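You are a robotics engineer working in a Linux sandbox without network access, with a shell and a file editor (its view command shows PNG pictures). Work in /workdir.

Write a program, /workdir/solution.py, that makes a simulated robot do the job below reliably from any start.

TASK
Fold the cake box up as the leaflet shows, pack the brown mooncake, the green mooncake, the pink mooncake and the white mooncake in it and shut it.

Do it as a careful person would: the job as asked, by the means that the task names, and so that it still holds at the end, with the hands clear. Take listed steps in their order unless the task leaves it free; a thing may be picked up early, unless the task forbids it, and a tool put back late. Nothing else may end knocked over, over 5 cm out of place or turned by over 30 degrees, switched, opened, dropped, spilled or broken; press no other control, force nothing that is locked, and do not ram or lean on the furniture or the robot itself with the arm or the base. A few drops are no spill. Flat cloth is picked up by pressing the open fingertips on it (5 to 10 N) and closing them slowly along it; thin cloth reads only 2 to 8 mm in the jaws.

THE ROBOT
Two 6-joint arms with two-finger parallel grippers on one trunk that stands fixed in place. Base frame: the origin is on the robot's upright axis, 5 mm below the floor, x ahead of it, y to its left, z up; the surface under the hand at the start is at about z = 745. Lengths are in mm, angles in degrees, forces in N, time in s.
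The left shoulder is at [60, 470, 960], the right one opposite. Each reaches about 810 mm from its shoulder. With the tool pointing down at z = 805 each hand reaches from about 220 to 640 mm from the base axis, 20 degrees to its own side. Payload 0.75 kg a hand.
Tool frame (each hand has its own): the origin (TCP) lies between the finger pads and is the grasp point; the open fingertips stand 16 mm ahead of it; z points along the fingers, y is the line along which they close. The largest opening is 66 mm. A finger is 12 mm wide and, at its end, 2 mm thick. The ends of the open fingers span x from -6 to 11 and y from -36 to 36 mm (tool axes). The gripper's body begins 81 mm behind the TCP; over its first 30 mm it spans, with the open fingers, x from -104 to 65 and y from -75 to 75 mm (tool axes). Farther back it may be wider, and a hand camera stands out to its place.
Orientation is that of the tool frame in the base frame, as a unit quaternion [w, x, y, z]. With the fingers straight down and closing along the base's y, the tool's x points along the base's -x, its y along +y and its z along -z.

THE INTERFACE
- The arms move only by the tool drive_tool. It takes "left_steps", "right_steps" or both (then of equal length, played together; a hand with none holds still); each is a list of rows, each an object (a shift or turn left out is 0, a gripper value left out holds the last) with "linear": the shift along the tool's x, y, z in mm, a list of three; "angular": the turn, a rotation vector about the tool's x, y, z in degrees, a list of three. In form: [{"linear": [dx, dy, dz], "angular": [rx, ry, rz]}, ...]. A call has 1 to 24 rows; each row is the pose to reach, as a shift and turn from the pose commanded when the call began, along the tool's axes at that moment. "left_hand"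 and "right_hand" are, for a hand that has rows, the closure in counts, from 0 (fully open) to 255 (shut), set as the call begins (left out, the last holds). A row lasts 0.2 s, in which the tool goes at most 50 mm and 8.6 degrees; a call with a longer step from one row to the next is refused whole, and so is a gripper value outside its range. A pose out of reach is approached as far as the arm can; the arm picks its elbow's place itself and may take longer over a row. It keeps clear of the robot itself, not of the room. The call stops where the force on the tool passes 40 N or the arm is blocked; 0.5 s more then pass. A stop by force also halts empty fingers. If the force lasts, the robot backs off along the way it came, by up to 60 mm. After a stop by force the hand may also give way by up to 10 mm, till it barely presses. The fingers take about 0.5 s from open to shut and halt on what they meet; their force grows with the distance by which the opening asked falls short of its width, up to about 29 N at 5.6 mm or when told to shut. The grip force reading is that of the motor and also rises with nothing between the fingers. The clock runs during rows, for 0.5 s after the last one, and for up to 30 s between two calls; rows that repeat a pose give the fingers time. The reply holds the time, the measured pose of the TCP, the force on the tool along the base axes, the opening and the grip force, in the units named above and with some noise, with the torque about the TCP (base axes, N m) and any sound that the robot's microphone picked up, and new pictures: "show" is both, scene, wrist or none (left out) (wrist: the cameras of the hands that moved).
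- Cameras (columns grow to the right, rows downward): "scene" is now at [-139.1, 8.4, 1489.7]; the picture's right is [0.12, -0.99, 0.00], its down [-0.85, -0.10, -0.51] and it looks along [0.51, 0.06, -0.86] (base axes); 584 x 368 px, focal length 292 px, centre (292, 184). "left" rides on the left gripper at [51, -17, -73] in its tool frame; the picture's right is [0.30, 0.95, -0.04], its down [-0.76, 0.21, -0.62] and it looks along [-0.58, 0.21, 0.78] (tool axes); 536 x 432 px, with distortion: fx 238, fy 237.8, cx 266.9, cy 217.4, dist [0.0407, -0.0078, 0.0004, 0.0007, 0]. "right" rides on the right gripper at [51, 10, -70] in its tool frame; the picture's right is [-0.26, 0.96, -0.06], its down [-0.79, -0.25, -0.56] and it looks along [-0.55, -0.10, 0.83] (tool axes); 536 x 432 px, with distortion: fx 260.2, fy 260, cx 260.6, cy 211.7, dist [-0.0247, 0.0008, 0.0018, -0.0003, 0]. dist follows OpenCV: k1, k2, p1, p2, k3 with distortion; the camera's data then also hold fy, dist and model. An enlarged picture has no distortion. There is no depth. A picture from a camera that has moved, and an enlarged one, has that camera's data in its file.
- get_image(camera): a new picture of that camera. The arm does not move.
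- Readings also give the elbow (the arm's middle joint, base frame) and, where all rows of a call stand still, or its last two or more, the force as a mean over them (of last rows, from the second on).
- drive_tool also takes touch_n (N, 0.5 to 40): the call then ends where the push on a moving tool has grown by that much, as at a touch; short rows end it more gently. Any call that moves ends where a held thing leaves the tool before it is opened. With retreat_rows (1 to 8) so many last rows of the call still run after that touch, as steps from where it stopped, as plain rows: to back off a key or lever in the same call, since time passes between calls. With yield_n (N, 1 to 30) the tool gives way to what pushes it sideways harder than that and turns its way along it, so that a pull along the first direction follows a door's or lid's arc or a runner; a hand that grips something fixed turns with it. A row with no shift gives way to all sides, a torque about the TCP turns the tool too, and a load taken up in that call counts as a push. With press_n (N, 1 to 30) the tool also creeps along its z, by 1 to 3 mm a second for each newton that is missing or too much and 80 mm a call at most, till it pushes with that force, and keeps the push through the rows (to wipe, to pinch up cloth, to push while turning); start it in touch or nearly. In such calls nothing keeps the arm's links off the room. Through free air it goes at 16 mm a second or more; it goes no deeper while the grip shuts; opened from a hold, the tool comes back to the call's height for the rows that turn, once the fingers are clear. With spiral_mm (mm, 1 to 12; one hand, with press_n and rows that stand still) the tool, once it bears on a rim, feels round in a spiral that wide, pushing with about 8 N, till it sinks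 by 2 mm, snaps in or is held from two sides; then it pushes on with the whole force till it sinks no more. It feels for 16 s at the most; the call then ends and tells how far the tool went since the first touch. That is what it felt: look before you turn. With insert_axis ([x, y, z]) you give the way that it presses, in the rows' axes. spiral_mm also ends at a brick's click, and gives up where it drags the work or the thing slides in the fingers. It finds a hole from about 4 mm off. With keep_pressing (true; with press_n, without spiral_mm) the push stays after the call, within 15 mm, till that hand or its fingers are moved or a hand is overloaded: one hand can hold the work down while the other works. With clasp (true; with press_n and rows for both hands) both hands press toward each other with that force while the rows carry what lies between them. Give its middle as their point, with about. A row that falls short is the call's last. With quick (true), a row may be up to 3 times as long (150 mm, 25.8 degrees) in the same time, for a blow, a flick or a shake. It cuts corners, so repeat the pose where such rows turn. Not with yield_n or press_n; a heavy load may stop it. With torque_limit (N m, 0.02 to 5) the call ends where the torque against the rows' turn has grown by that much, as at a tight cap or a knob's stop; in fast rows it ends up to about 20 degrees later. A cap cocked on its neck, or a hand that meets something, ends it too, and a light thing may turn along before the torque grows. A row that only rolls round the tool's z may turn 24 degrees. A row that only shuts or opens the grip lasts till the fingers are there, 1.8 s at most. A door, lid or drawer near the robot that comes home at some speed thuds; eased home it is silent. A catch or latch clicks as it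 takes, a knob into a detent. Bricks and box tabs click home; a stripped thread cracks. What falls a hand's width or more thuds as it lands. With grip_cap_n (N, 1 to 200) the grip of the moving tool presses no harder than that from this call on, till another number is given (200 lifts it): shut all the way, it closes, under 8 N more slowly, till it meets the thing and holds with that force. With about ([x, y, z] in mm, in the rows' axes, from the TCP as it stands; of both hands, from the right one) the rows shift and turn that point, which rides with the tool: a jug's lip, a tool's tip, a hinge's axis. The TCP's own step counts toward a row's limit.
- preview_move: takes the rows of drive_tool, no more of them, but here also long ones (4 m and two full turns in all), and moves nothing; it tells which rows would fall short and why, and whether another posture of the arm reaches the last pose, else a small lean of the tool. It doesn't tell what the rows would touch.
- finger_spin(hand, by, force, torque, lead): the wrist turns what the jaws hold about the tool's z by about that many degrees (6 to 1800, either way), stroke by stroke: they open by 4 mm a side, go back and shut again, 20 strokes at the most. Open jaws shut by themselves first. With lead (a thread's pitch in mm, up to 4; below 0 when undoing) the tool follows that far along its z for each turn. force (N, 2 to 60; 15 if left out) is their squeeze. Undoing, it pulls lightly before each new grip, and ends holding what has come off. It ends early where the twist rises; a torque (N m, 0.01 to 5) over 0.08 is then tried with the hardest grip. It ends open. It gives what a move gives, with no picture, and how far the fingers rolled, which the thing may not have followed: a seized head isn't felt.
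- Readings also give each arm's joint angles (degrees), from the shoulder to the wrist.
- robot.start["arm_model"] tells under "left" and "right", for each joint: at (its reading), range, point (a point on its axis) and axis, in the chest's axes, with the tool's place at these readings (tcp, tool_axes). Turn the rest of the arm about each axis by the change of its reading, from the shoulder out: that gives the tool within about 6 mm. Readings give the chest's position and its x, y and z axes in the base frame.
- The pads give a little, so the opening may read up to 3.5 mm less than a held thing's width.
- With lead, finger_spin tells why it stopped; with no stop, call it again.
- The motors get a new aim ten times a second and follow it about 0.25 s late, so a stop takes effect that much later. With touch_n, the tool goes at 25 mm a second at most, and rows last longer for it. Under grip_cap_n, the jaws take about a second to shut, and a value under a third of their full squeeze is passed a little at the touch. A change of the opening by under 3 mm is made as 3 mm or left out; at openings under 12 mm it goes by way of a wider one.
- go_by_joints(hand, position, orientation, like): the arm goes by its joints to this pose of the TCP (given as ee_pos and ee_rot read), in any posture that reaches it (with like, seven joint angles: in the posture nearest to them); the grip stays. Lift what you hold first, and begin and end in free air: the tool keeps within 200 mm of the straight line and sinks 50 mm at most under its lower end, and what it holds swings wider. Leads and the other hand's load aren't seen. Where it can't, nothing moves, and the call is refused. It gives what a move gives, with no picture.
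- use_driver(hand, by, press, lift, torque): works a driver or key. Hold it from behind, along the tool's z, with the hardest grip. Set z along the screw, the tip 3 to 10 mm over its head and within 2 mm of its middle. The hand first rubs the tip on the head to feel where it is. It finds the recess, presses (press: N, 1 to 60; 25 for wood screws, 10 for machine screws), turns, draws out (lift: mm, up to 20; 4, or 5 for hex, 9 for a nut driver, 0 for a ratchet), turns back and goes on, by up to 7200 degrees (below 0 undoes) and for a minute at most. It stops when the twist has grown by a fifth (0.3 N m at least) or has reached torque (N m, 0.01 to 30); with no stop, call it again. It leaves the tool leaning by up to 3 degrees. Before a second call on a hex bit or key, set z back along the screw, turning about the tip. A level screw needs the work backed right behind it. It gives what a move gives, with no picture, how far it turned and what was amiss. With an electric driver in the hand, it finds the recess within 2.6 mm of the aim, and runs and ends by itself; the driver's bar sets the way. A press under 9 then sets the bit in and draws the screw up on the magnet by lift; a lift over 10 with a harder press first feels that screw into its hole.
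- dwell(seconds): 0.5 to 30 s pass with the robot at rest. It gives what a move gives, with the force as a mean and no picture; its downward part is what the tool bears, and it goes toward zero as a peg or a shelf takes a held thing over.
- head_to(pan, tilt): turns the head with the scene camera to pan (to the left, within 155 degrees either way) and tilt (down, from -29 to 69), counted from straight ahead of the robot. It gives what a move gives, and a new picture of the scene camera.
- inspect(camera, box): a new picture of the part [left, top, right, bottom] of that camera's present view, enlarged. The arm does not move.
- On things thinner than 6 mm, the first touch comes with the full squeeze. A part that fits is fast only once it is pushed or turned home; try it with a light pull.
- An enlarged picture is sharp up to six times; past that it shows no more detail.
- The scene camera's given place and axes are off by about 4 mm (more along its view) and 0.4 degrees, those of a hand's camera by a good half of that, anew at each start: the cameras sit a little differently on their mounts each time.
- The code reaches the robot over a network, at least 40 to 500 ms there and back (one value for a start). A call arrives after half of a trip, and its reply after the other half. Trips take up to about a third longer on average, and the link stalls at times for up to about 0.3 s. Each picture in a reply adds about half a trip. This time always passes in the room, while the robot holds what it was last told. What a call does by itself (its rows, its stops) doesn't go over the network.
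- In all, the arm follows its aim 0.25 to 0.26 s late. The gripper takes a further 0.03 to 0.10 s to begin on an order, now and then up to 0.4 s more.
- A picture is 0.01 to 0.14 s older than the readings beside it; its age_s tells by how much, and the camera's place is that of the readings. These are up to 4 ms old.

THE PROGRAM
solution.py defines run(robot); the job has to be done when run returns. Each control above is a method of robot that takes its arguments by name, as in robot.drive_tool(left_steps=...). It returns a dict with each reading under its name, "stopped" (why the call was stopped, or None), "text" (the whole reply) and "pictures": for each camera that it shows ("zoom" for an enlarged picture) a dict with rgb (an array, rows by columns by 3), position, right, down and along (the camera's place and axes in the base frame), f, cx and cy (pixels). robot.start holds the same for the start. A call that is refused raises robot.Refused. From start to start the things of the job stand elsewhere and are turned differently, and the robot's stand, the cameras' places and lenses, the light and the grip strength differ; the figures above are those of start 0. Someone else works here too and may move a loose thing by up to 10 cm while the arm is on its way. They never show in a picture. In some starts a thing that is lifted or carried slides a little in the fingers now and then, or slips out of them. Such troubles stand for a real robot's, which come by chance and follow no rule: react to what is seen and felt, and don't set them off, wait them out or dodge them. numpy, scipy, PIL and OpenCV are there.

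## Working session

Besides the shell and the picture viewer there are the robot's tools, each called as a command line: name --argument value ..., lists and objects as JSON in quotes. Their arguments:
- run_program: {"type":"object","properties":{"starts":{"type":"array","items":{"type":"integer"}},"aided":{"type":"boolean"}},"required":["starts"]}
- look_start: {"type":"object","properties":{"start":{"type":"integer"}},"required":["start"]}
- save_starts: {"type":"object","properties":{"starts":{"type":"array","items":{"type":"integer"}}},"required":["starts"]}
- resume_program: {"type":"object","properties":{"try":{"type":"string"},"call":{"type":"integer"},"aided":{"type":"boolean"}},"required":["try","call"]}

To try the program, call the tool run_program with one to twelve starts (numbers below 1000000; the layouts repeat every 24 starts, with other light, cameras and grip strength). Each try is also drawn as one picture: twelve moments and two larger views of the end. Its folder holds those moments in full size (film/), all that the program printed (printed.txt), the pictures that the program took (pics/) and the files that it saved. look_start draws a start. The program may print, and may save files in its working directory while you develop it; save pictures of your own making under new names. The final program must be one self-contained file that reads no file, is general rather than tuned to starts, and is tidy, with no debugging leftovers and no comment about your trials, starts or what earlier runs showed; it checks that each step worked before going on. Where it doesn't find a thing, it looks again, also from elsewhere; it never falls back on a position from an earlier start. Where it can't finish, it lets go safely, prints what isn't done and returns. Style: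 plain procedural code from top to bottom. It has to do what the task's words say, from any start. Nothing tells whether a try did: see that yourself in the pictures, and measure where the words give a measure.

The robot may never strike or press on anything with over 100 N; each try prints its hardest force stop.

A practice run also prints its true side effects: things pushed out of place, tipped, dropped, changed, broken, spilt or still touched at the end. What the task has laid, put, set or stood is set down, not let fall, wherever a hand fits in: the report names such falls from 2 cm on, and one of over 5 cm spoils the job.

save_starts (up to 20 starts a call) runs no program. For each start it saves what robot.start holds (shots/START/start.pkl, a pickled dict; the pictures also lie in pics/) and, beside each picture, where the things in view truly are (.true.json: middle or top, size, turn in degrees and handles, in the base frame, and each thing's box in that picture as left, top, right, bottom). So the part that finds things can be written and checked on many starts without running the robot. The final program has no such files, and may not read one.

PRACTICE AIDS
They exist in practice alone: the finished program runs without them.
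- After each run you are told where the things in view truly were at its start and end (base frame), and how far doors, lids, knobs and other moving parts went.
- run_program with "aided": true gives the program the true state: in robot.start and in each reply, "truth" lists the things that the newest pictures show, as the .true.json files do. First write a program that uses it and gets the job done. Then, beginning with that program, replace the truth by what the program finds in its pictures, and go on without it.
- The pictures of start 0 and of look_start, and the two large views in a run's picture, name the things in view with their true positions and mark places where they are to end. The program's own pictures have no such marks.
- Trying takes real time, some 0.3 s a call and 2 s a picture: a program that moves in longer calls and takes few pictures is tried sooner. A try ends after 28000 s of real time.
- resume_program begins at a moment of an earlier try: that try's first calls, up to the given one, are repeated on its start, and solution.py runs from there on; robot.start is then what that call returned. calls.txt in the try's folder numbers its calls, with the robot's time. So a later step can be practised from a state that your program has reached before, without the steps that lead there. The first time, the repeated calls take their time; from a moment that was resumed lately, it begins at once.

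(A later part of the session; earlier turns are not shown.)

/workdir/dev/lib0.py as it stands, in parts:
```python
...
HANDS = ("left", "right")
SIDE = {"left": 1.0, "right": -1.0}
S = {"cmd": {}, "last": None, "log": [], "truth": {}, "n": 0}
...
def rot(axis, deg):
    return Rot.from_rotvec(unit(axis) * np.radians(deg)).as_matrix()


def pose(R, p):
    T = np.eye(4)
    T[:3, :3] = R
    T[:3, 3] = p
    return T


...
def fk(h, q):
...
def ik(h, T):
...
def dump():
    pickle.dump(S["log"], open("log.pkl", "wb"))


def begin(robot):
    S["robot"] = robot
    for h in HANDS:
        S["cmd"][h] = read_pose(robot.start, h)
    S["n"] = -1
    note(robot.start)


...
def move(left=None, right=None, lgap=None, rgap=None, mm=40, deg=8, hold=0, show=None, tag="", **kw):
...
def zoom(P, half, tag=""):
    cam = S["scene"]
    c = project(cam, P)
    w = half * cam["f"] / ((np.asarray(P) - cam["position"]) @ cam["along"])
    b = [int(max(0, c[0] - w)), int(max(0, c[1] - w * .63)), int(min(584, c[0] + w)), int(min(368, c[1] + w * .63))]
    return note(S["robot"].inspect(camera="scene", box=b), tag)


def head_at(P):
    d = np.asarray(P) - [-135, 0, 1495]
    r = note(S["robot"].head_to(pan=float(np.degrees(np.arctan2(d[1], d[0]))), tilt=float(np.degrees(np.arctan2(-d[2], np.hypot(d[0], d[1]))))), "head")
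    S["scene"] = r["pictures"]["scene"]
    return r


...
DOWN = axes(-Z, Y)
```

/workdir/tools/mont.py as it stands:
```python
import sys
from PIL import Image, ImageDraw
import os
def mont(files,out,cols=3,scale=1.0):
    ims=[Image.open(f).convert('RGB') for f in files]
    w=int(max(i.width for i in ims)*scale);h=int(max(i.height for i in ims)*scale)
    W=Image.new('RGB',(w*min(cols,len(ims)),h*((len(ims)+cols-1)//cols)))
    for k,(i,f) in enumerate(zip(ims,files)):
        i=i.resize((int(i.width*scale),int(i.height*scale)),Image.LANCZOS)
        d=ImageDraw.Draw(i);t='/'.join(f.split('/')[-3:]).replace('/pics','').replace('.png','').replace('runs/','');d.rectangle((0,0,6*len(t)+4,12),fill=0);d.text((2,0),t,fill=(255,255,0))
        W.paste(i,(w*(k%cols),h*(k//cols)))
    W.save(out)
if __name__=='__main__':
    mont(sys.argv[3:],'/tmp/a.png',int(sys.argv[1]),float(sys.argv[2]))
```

View /tmp/a.png

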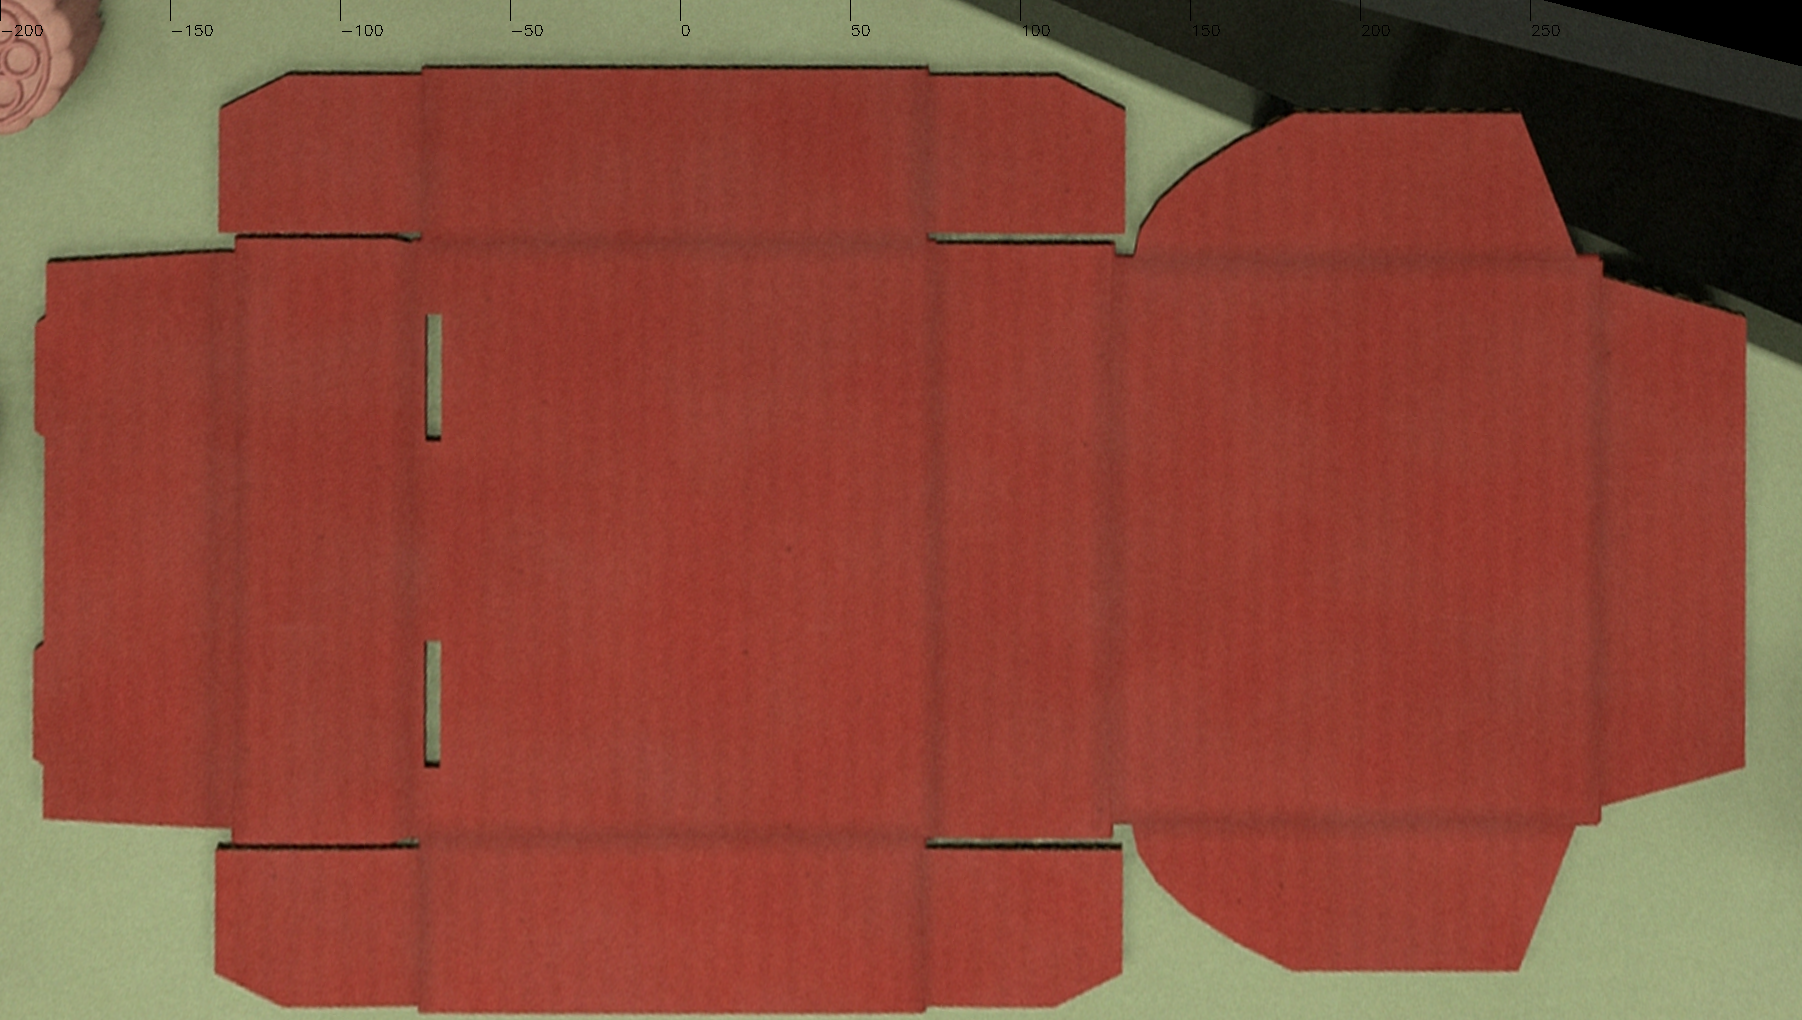

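View /tmp/b.png

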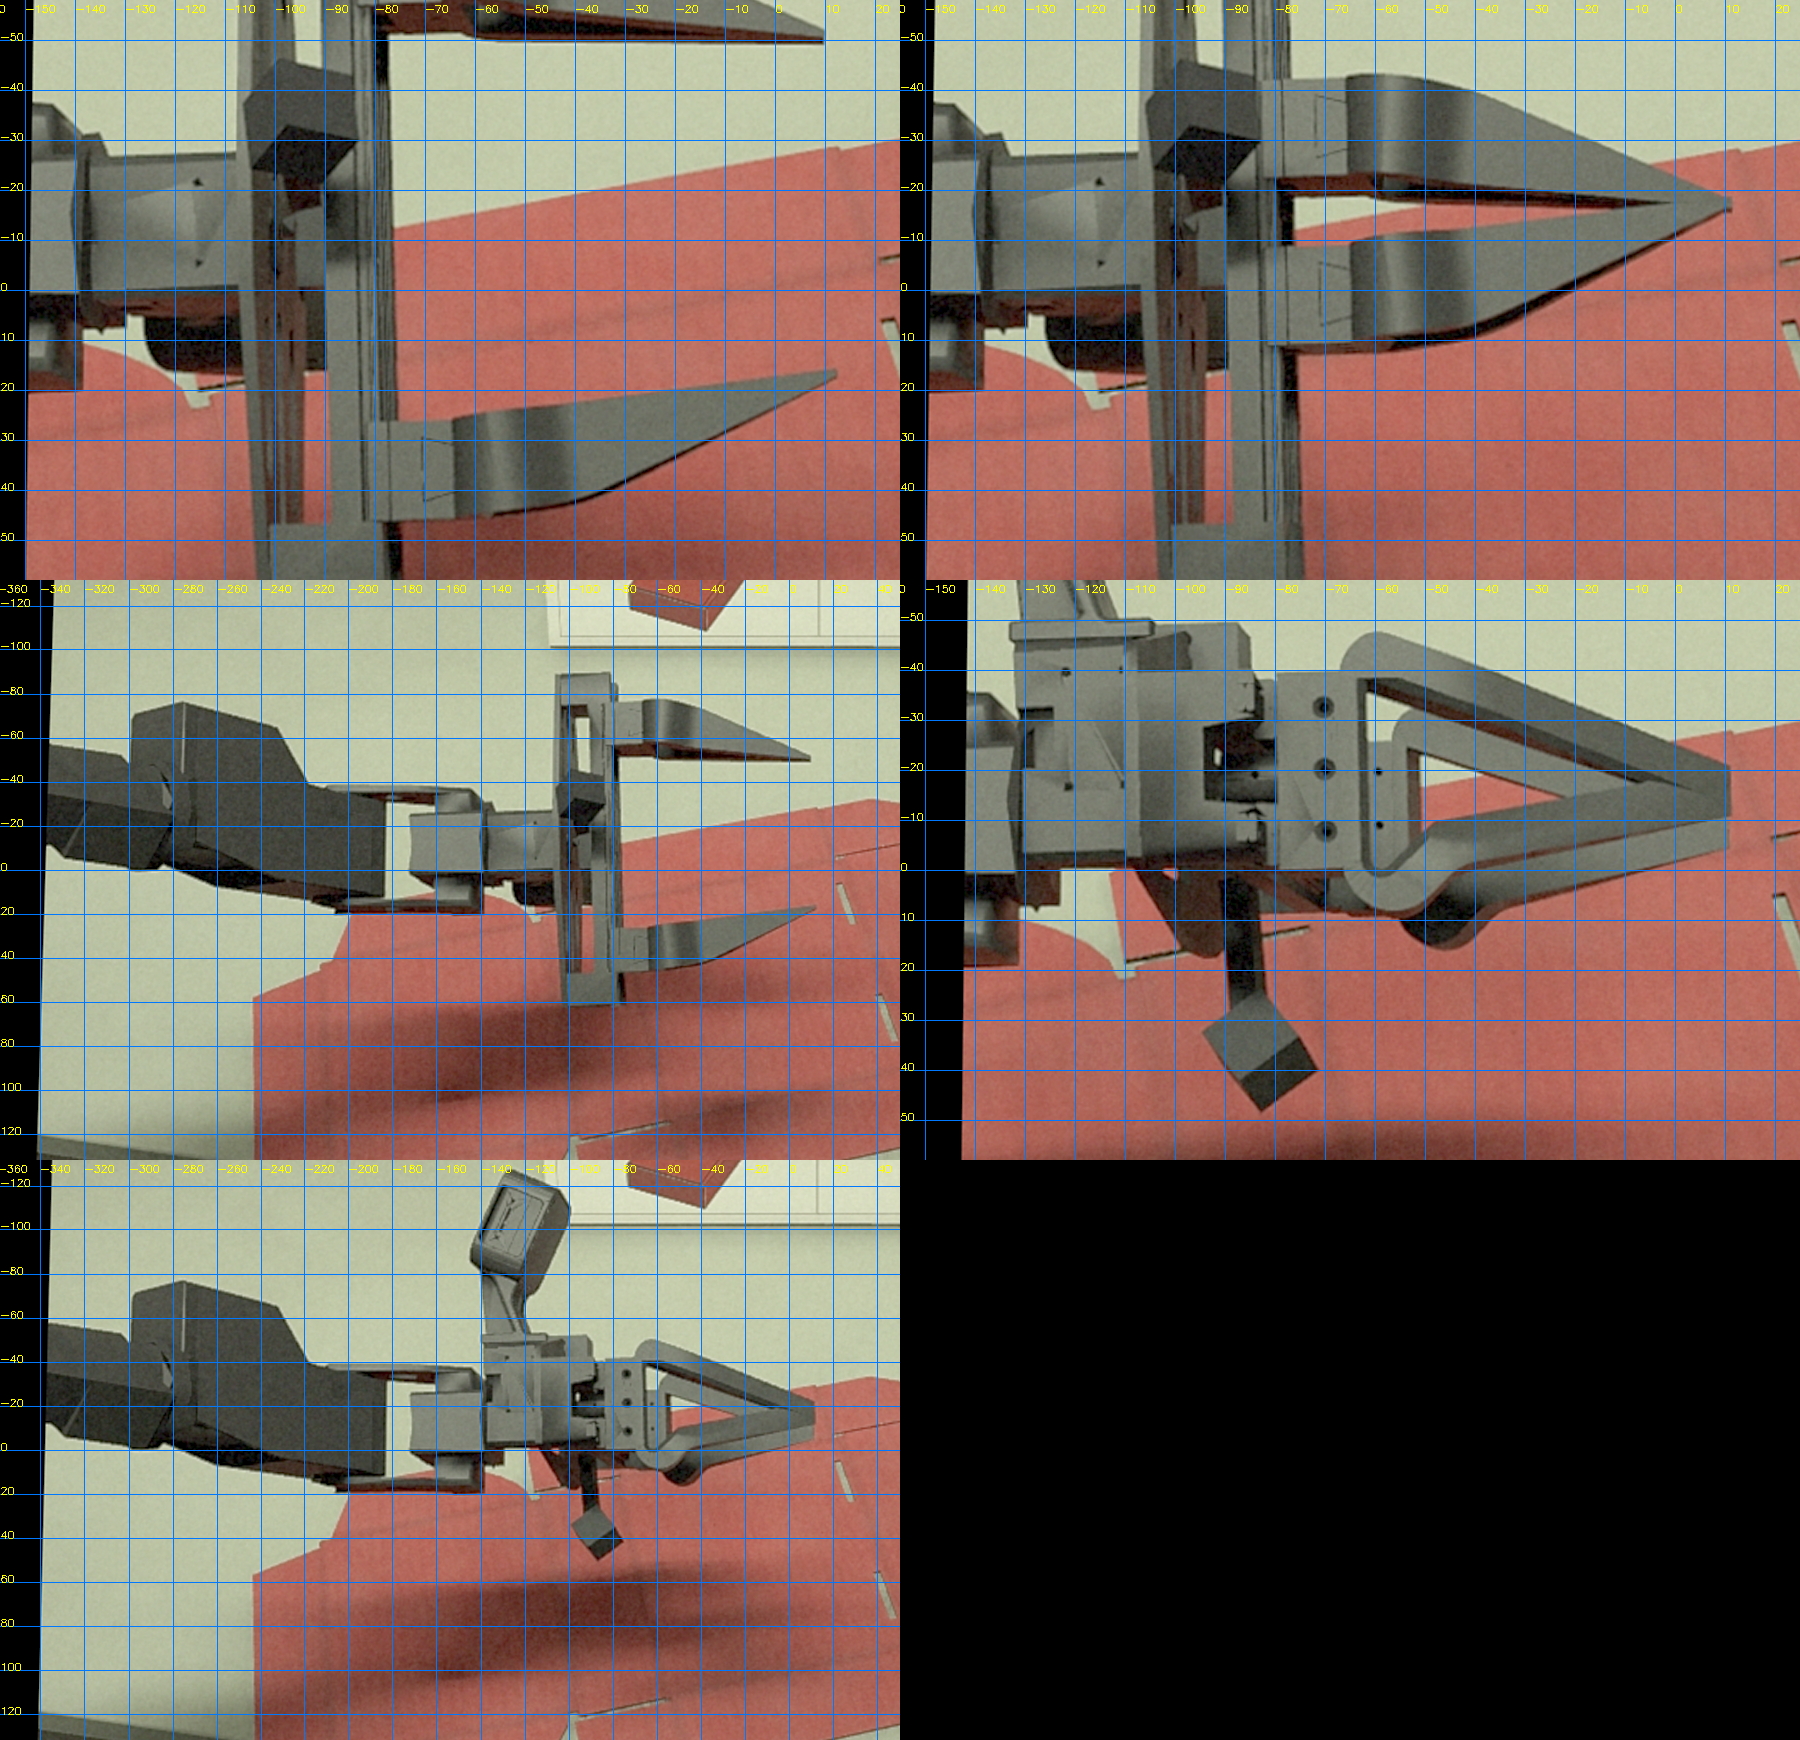

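```bash
cd /workdir; cat > dev/e2.py <<'E'

def tool(az, tilt, roll):
    return rot(Z, az) @ rot(Y, -tilt) @ DOWN @ rot(Z, roll)

def run(robot):
    begin(robot)
    head_at([400,0,800])
    move(left=pose(DOWN,[300,450,1000]),right=pose(DOWN,[300,-450,1000]),hold=1,show='scene')
    b=S['truth']['cake box'];B=pose(rot(Z,b['yaw']),b['centre'])
    zoom((B@[0,60,0,1])[:3],290)
    rng=np.random.default_rng(1)
    for h in HANDS:
        s=SIDE[h];n=0
        while n<26:
            p=B[:3,3]+[rng.uniform(-130,100),rng.uniform(-130,130)+s*60,rng.uniform(70,180)]
            R=rot(np.r_[rng.normal(size=2),0],rng.uniform(0,35))@tool(-s*50,10,rng.uniform(-160,160))
            T=pose(R,p);q,d=ik(h,T)
            c=(T@[50,0,-72,1])[:3];a=R@[-.57,.15*s,.8]
            hit=c+a*(B[2,3]-c[2])/a[2]
            if d>595 or abs(q[5])>165 or abs(q[3])>80 or q[4]>120 or a[2]>-.55 or np.linalg.norm(hit-B[:3,3])>130: continue
            n+=1
            q0=ik(h,S['cmd'][h])[0]
            way=[fk(h,q0+(q-q0)*u)[0] for u in np.linspace(0,1,6)[1:]]
            move(**{h:way},hold=1,show='wrist',tag='cal')
        for g in (40,20,0,66):
            move(**{h[0]+'gap':g},hold=3,show='wrist',tag='fing')
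        q0=ik(h,S['cmd'][h])[0];q=ik(h,pose(DOWN,[300,450*s,1000]))[0]
        move(**{h:[fk(h,q0+(q-q0)*u)[0] for u in np.linspace(0,1,6)[1:]]})
    dump()
E
cat dev/lib0.py dev/e2.py > solution.py
```

```text
(no output)
```

run_program --starts '[12,15,13]' --aided true

```text
start 12: the program ran to its end; ended at 262 s after 79 calls; force stops 0; side effects: none; picture: runs/005_start12/film.png
truly, at the start (base frame, mm): cake box middle [416.0, 22.0, 751.0], turned 14.0 degrees; brown mooncake middle [438.0, -201.0, 764.0], turned 20.0 degrees; cake box inside top [416.0, 24.0, 752.0], turned 14.0 degrees; green mooncake middle [343.0, -290.0, 764.0], turned -156.0 degrees; pink mooncake middle [315.0, -201.0, 764.0], turned 108.0 degrees; white mooncake middle [564.0, -297.0, 764.0], turned 137.0 degrees; cake box left side middle [308.0, -5.0, 751.0], turned to 0.0 degrees (shut 90.0, open 0.0); cake box left back ear middle [283.0, 94.0, 751.0], turned to 0.0 degrees (shut 90.0, open 0.0); cake box back wall middle [391.0, 121.0, 751.0], turned to -0.0 degrees (shut 90.0, open 0.0); cake box left front ear middle [333.0, -105.0, 751.0], turned to -0.0 degrees (shut 90.0, open 0.0); cake box front wall middle [441.0, -77.0, 751.0], turned to -0.0 degrees (shut 90.0, open 0.0); cake box wall top middle [449.0, -105.0, 751.0], turned to -0.0 degrees (shut 90.0, open 0.0); cake box right side middle [525.0, 50.0, 751.0], turned to -0.0 degrees (shut 90.0, open 0.0); cake box inner wall middle [455.0, -132.0, 751.0], turned to -0.0 degrees (shut 90.0, open 0.0); cake box left lid wing middle [268.0, 194.0, 751.0], turned to 0.0 degrees (shut 90.0, open 0.0); cake box right back ear middle [500.0, 148.0, 751.0], turned to 0.0 degrees (shut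 90.0, open 0.0)
truly, at the end (base frame, mm): cake box middle [416.0, 22.0, 751.0], turned 14.0 degrees; brown mooncake middle [438.0, -201.0, 764.0], turned 20.0 degrees; cake box inside top [416.0, 24.0, 752.0], turned 14.0 degrees; green mooncake middle [343.0, -290.0, 764.0], turned -156.0 degrees; pink mooncake middle [315.0, -201.0, 764.0], turned 108.0 degrees; white mooncake middle [564.0, -297.0, 764.0], turned 137.0 degrees; cake box lid flap middle [345.0, 305.0, 751.0], turned to 0.0 degrees (shut 90.0, open 0.0); cake box lid middle [368.0, 216.0, 751.0], turned to -0.0 degrees (shut 90.0, open 0.0); cake box left lid wing middle [268.0, 194.0, 751.0], turned to 0.0 degrees (shut 90.0, open 0.0); cake box right lid wing middle [465.0, 243.0, 751.0], turned to 0.0 degrees (shut 90.0, open 0.0); cake box back wall middle [391.0, 121.0, 751.0], turned to -0.0 degrees (shut 90.0, open 0.0); cake box left front ear middle [333.0, -105.0, 751.0], turned to -0.0 degrees (shut 90.0, open 0.0); cake box inner wall middle [455.0, -132.0, 751.0], turned to -0.0 degrees (shut 90.0, open 0.0); cake box left back ear middle [283.0, 94.0, 751.0], turned to 0.0 degrees (shut 90.0, open 0.0); cake box right back ear middle [500.0, 148.0, 751.0], turned to 0.0 degrees (shut 90.0, open 0.0); cake box wall top middle [449.0, -105.0, 751.0], turned to -0.0 degrees (shut 90.0, open 0.0)
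truly, parts that move: cake box left side turns from 90 (shut) to 0 (open) degrees: 0 at the start, 0 to 0 on the way, 0 at the end; cake box left back ear turns from 90 (shut) to 0 (open) degrees: 0 at the start, 0 to 0 on the way, 0 at the end; cake box back wall turns from 90 (shut) to 0 (open) degrees: -0 at the start, -0 to -0 on the way, -0 at the end; cake box left front ear turns from 90 (shut) to 0 (open) degrees: -0 at the start, -0 to -0 on the way, -0 at the end; cake box front wall turns from 90 (shut) to 0 (open) degrees: -0 at the start, -0 to -0 on the way, -0 at the end; cake box wall top turns from 90 (shut) to 0 (open) degrees: -0 at the start, -0 to -0 on the way, -0 at the end; cake box right side turns from 90 (shut) to 0 (open) degrees: -0 at the start, -0 to -0 on the way, -0 at the end; cake box inner wall turns from 90 (shut) to 0 (open) degrees: -0 at the start, -0 to -0 on the way, -0 at the end

start 15: the program ran to its end; ended at 276 s after 80 calls; force stops 0; side effects: none; picture: runs/005_start15/film.png
truly, at the start (base frame, mm): cake box middle [444.0, 25.0, 749.0], turned 21.0 degrees; brown mooncake middle [698.0, -157.0, 761.0], turned 177.0 degrees; cake box inside top [444.0, 26.0, 750.0], turned 21.0 degrees; green mooncake middle [399.0, -168.0, 761.0], turned -173.0 degrees; pink mooncake middle [290.0, -156.0, 761.0], turned -60.0 degrees; white mooncake middle [472.0, -299.0, 761.0], turned 55.0 degrees; cake box left back ear middle [303.0, 79.0, 749.0], turned to 0.0 degrees (shut 90.0, open 0.0); cake box left side middle [340.0, -16.0, 749.0], turned to -0.0 degrees (shut 90.0, open 0.0); cake box back wall middle [407.0, 120.0, 749.0], turned to -0.0 degrees (shut 90.0, open 0.0); cake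 box left lid wing middle [276.0, 177.0, 749.0], turned to 0.0 degrees (shut 90.0, open 0.0); cake box lid middle [372.0, 211.0, 749.0], turned to 0.0 degrees (shut 90.0, open 0.0); cake box left front ear middle [377.0, -111.0, 749.0], turned to -0.0 degrees (shut 90.0, open 0.0); cake box front wall middle [481.0, -70.0, 749.0], turned to -0.0 degrees (shut 90.0, open 0.0); cake box right back ear middle [511.0, 160.0, 749.0], turned to 0.0 degrees (shut 90.0, open 0.0); cake box right side middle [549.0, 66.0, 749.0], turned to -0.0 degrees (shut 90.0, open 0.0); cake box wall top middle [492.0, -97.0, 749.0], turned to -0.0 degrees (shut 90.0, open 0.0)
truly, at the end (base frame, mm): cake box middle [444.0, 25.0, 749.0], turned 21.0 degrees; brown mooncake middle [698.0, -157.0, 761.0], turned 177.0 degrees; cake box inside top [444.0, 26.0, 750.0], turned 21.0 degrees; green mooncake middle [346.0, -226.0, 761.0], turned -171.0 degrees; pink mooncake middle [290.0, -156.0, 761.0], turned -60.0 degrees; white mooncake middle [472.0, -299.0, 761.0], turned 55.0 degrees; cake box lid flap middle [338.0, 297.0, 749.0], turned to 0.0 degrees (shut 90.0, open 0.0); cake box lid middle [372.0, 211.0, 749.0], turned to 0.0 degrees (shut 90.0, open 0.0); cake box right lid wing middle [465.0, 250.0, 749.0], turned to 0.0 degrees (shut 90.0, open 0.0); cake box left lid wing middle [276.0, 177.0, 749.0], turned to 0.0 degrees (shut 90.0, open 0.0); cake box left front ear middle [377.0, -111.0, 749.0], turned to -0.0 degrees (shut 90.0, open 0.0); cake box back wall middle [407.0, 120.0, 749.0], turned to -0.0 degrees (shut 90.0, open 0.0); cake box right back ear middle [511.0, 160.0, 749.0], turned to 0.0 degrees (shut 90.0, open 0.0); cake box left back ear middle [303.0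, 79.0, 749.0], turned to 0.0 degrees (shut 90.0, open 0.0)
truly, parts that move: cake box left back ear turns from 90 (shut) to 0 (open) degrees: 0 at the start, 0 to 0 on the way, 0 at the end; cake box left side turns from 90 (shut) to 0 (open) degrees: -0 at the start, -0 to -0 on the way, -0 at the end; cake box back wall turns from 90 (shut) to 0 (open) degrees: -0 at the start, -0 to -0 on the way, -0 at the end; cake box left lid wing turns from 90 (shut) to 0 (open) degrees: 0 at the start, 0 to 0 on the way, 0 at the end; cake box lid turns from 90 (shut) to 0 (open) degrees: 0 at the start, 0 to 0 on the way, 0 at the end; cake box left front ear turns from 90 (shut) to 0 (open) degrees: -0 at the start, -0 to -0 on the way, -0 at the end; cake box front wall turns from 90 (shut) to 0 (open) degrees: -0 at the start, -0 to -0 on the way, -0 at the end; cake box right back ear turns from 90 (shut) to 0 (open) degrees: 0 at the start, 0 to 0 on the way, 0 at the end

start 13: the program ran to its end; ended at 235 s after 77 calls; force stops 0; side effects: none; picture: runs/005_start13/film.png
truly, at the start (base frame, mm): cake box middle [433.0, 76.0, 742.0], turned 20.0 degrees; brown mooncake middle [263.0, -230.0, 755.0], turned 6.0 degrees; cake box inside top [433.0, 77.0, 744.0], turned 20.0 degrees; green mooncake middle [437.0, -328.0, 755.0], turned -60.0 degrees; pink mooncake middle [557.0, -183.0, 755.0], turned 54.0 degrees; white mooncake middle [360.0, -149.0, 755.0], turned 117.0 degrees; cake box left side middle [328.0, 37.0, 742.0], turned to -0.0 degrees (shut 90.0, open 0.0); cake box left back ear middle [293.0, 133.0, 742.0], turned to 0.0 degrees (shut 90.0, open 0.0); cake box left front ear middle [363.0, -59.0, 742.0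], turned to -0.0 degrees (shut 90.0, open 0.0); cake box back wall middle [398.0, 172.0, 742.0], turned to -0.0 degrees (shut 90.0, open 0.0); cake box left lid wing middle [269.0, 231.0, 742.0], turned to 0.0 degrees (shut 90.0, open 0.0); cake box front wall middle [468.0, -21.0, 742.0], turned to -0.0 degrees (shut 90.0, open 0.0); cake box wall top middle [478.0, -48.0, 742.0], turned to -0.0 degrees (shut 90.0, open 0.0); cake box lid middle [365.0, 263.0, 742.0], turned to 0.0 degrees (shut 90.0, open 0.0); cake box inner wall middle [488.0, -74.0, 742.0], turned to -0.0 degrees (shut 90.0, open 0.0); cake box right side middle [539.0, 114.0, 742.0], turned to -0.0 degrees (shut 90.0, open 0.0)
truly, at the end (base frame, mm): cake box middle [433.0, 76.0, 742.0], turned 20.0 degrees; brown mooncake middle [263.0, -230.0, 755.0], turned 6.0 degrees; cake box inside top [433.0, 77.0, 744.0], turned 20.0 degrees; green mooncake middle [437.0, -328.0, 755.0], turned -60.0 degrees; pink mooncake middle [557.0, -183.0, 755.0], turned 54.0 degrees; white mooncake middle [360.0, -149.0, 755.0], turned 117.0 degrees; cake box lid flap middle [334.0, 350.0, 742.0], turned to 0.0 degrees (shut 90.0, open 0.0); cake box lid middle [365.0, 263.0, 742.0], turned to 0.0 degrees (shut 90.0, open 0.0); cake box right lid wing middle [460.0, 300.0, 742.0], turned to 0.0 degrees (shut 90.0, open 0.0); cake box left lid wing middle [269.0, 231.0, 742.0], turned to 0.0 degrees (shut 90.0, open 0.0); cake box back wall middle [398.0, 172.0, 742.0], turned to -0.0 degrees (shut 90.0, open 0.0); cake box right back ear middle [504.0, 209.0, 742.0], turned to 0.0 degrees (shut 90.0, open 0.0); cake box left back ear middle [293.0, 133.0, 742.0], turned to 0.0 degrees (shut 90.0, open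 0.0)
truly, parts that move: cake box left side turns from 90 (shut) to 0 (open) degrees: -0 at the start, -0 to -0 on the way, -0 at the end; cake box left back ear turns from 90 (shut) to 0 (open) degrees: 0 at the start, 0 to 0 on the way, 0 at the end; cake box left front ear turns from 90 (shut) to 0 (open) degrees: -0 at the start, -0 to -0 on the way, -0 at the end; cake box back wall turns from 90 (shut) to 0 (open) degrees: -0 at the start, -0 to -0 on the way, -0 at the end; cake box left lid wing turns from 90 (shut) to 0 (open) degrees: 0 at the start, 0 to 0 on the way, 0 at the end; cake box front wall turns from 90 (shut) to 0 (open) degrees: -0 at the start, -0 to -0 on the way, -0 at the end; cake box wall top turns from 90 (shut) to 0 (open) degrees: -0 at the start, -0 to -0 on the way, -0 at the end; cake box lid turns from 90 (shut) to 0 (open) degrees: 0 at the start, 0 to 0 on the way, 0 at the end
```

```bash
cd /workdir; ls runs; d=$(ls -d runs/* | tail -1); python3 tools/mont.py 6 .55 $(ls $d/pics/*left.png | head -31 | tail -18) $(ls $d/pics/*right.png | tail -12)
```

```text
003_start2
004_start12
005_start12
005_start13
005_start15
```

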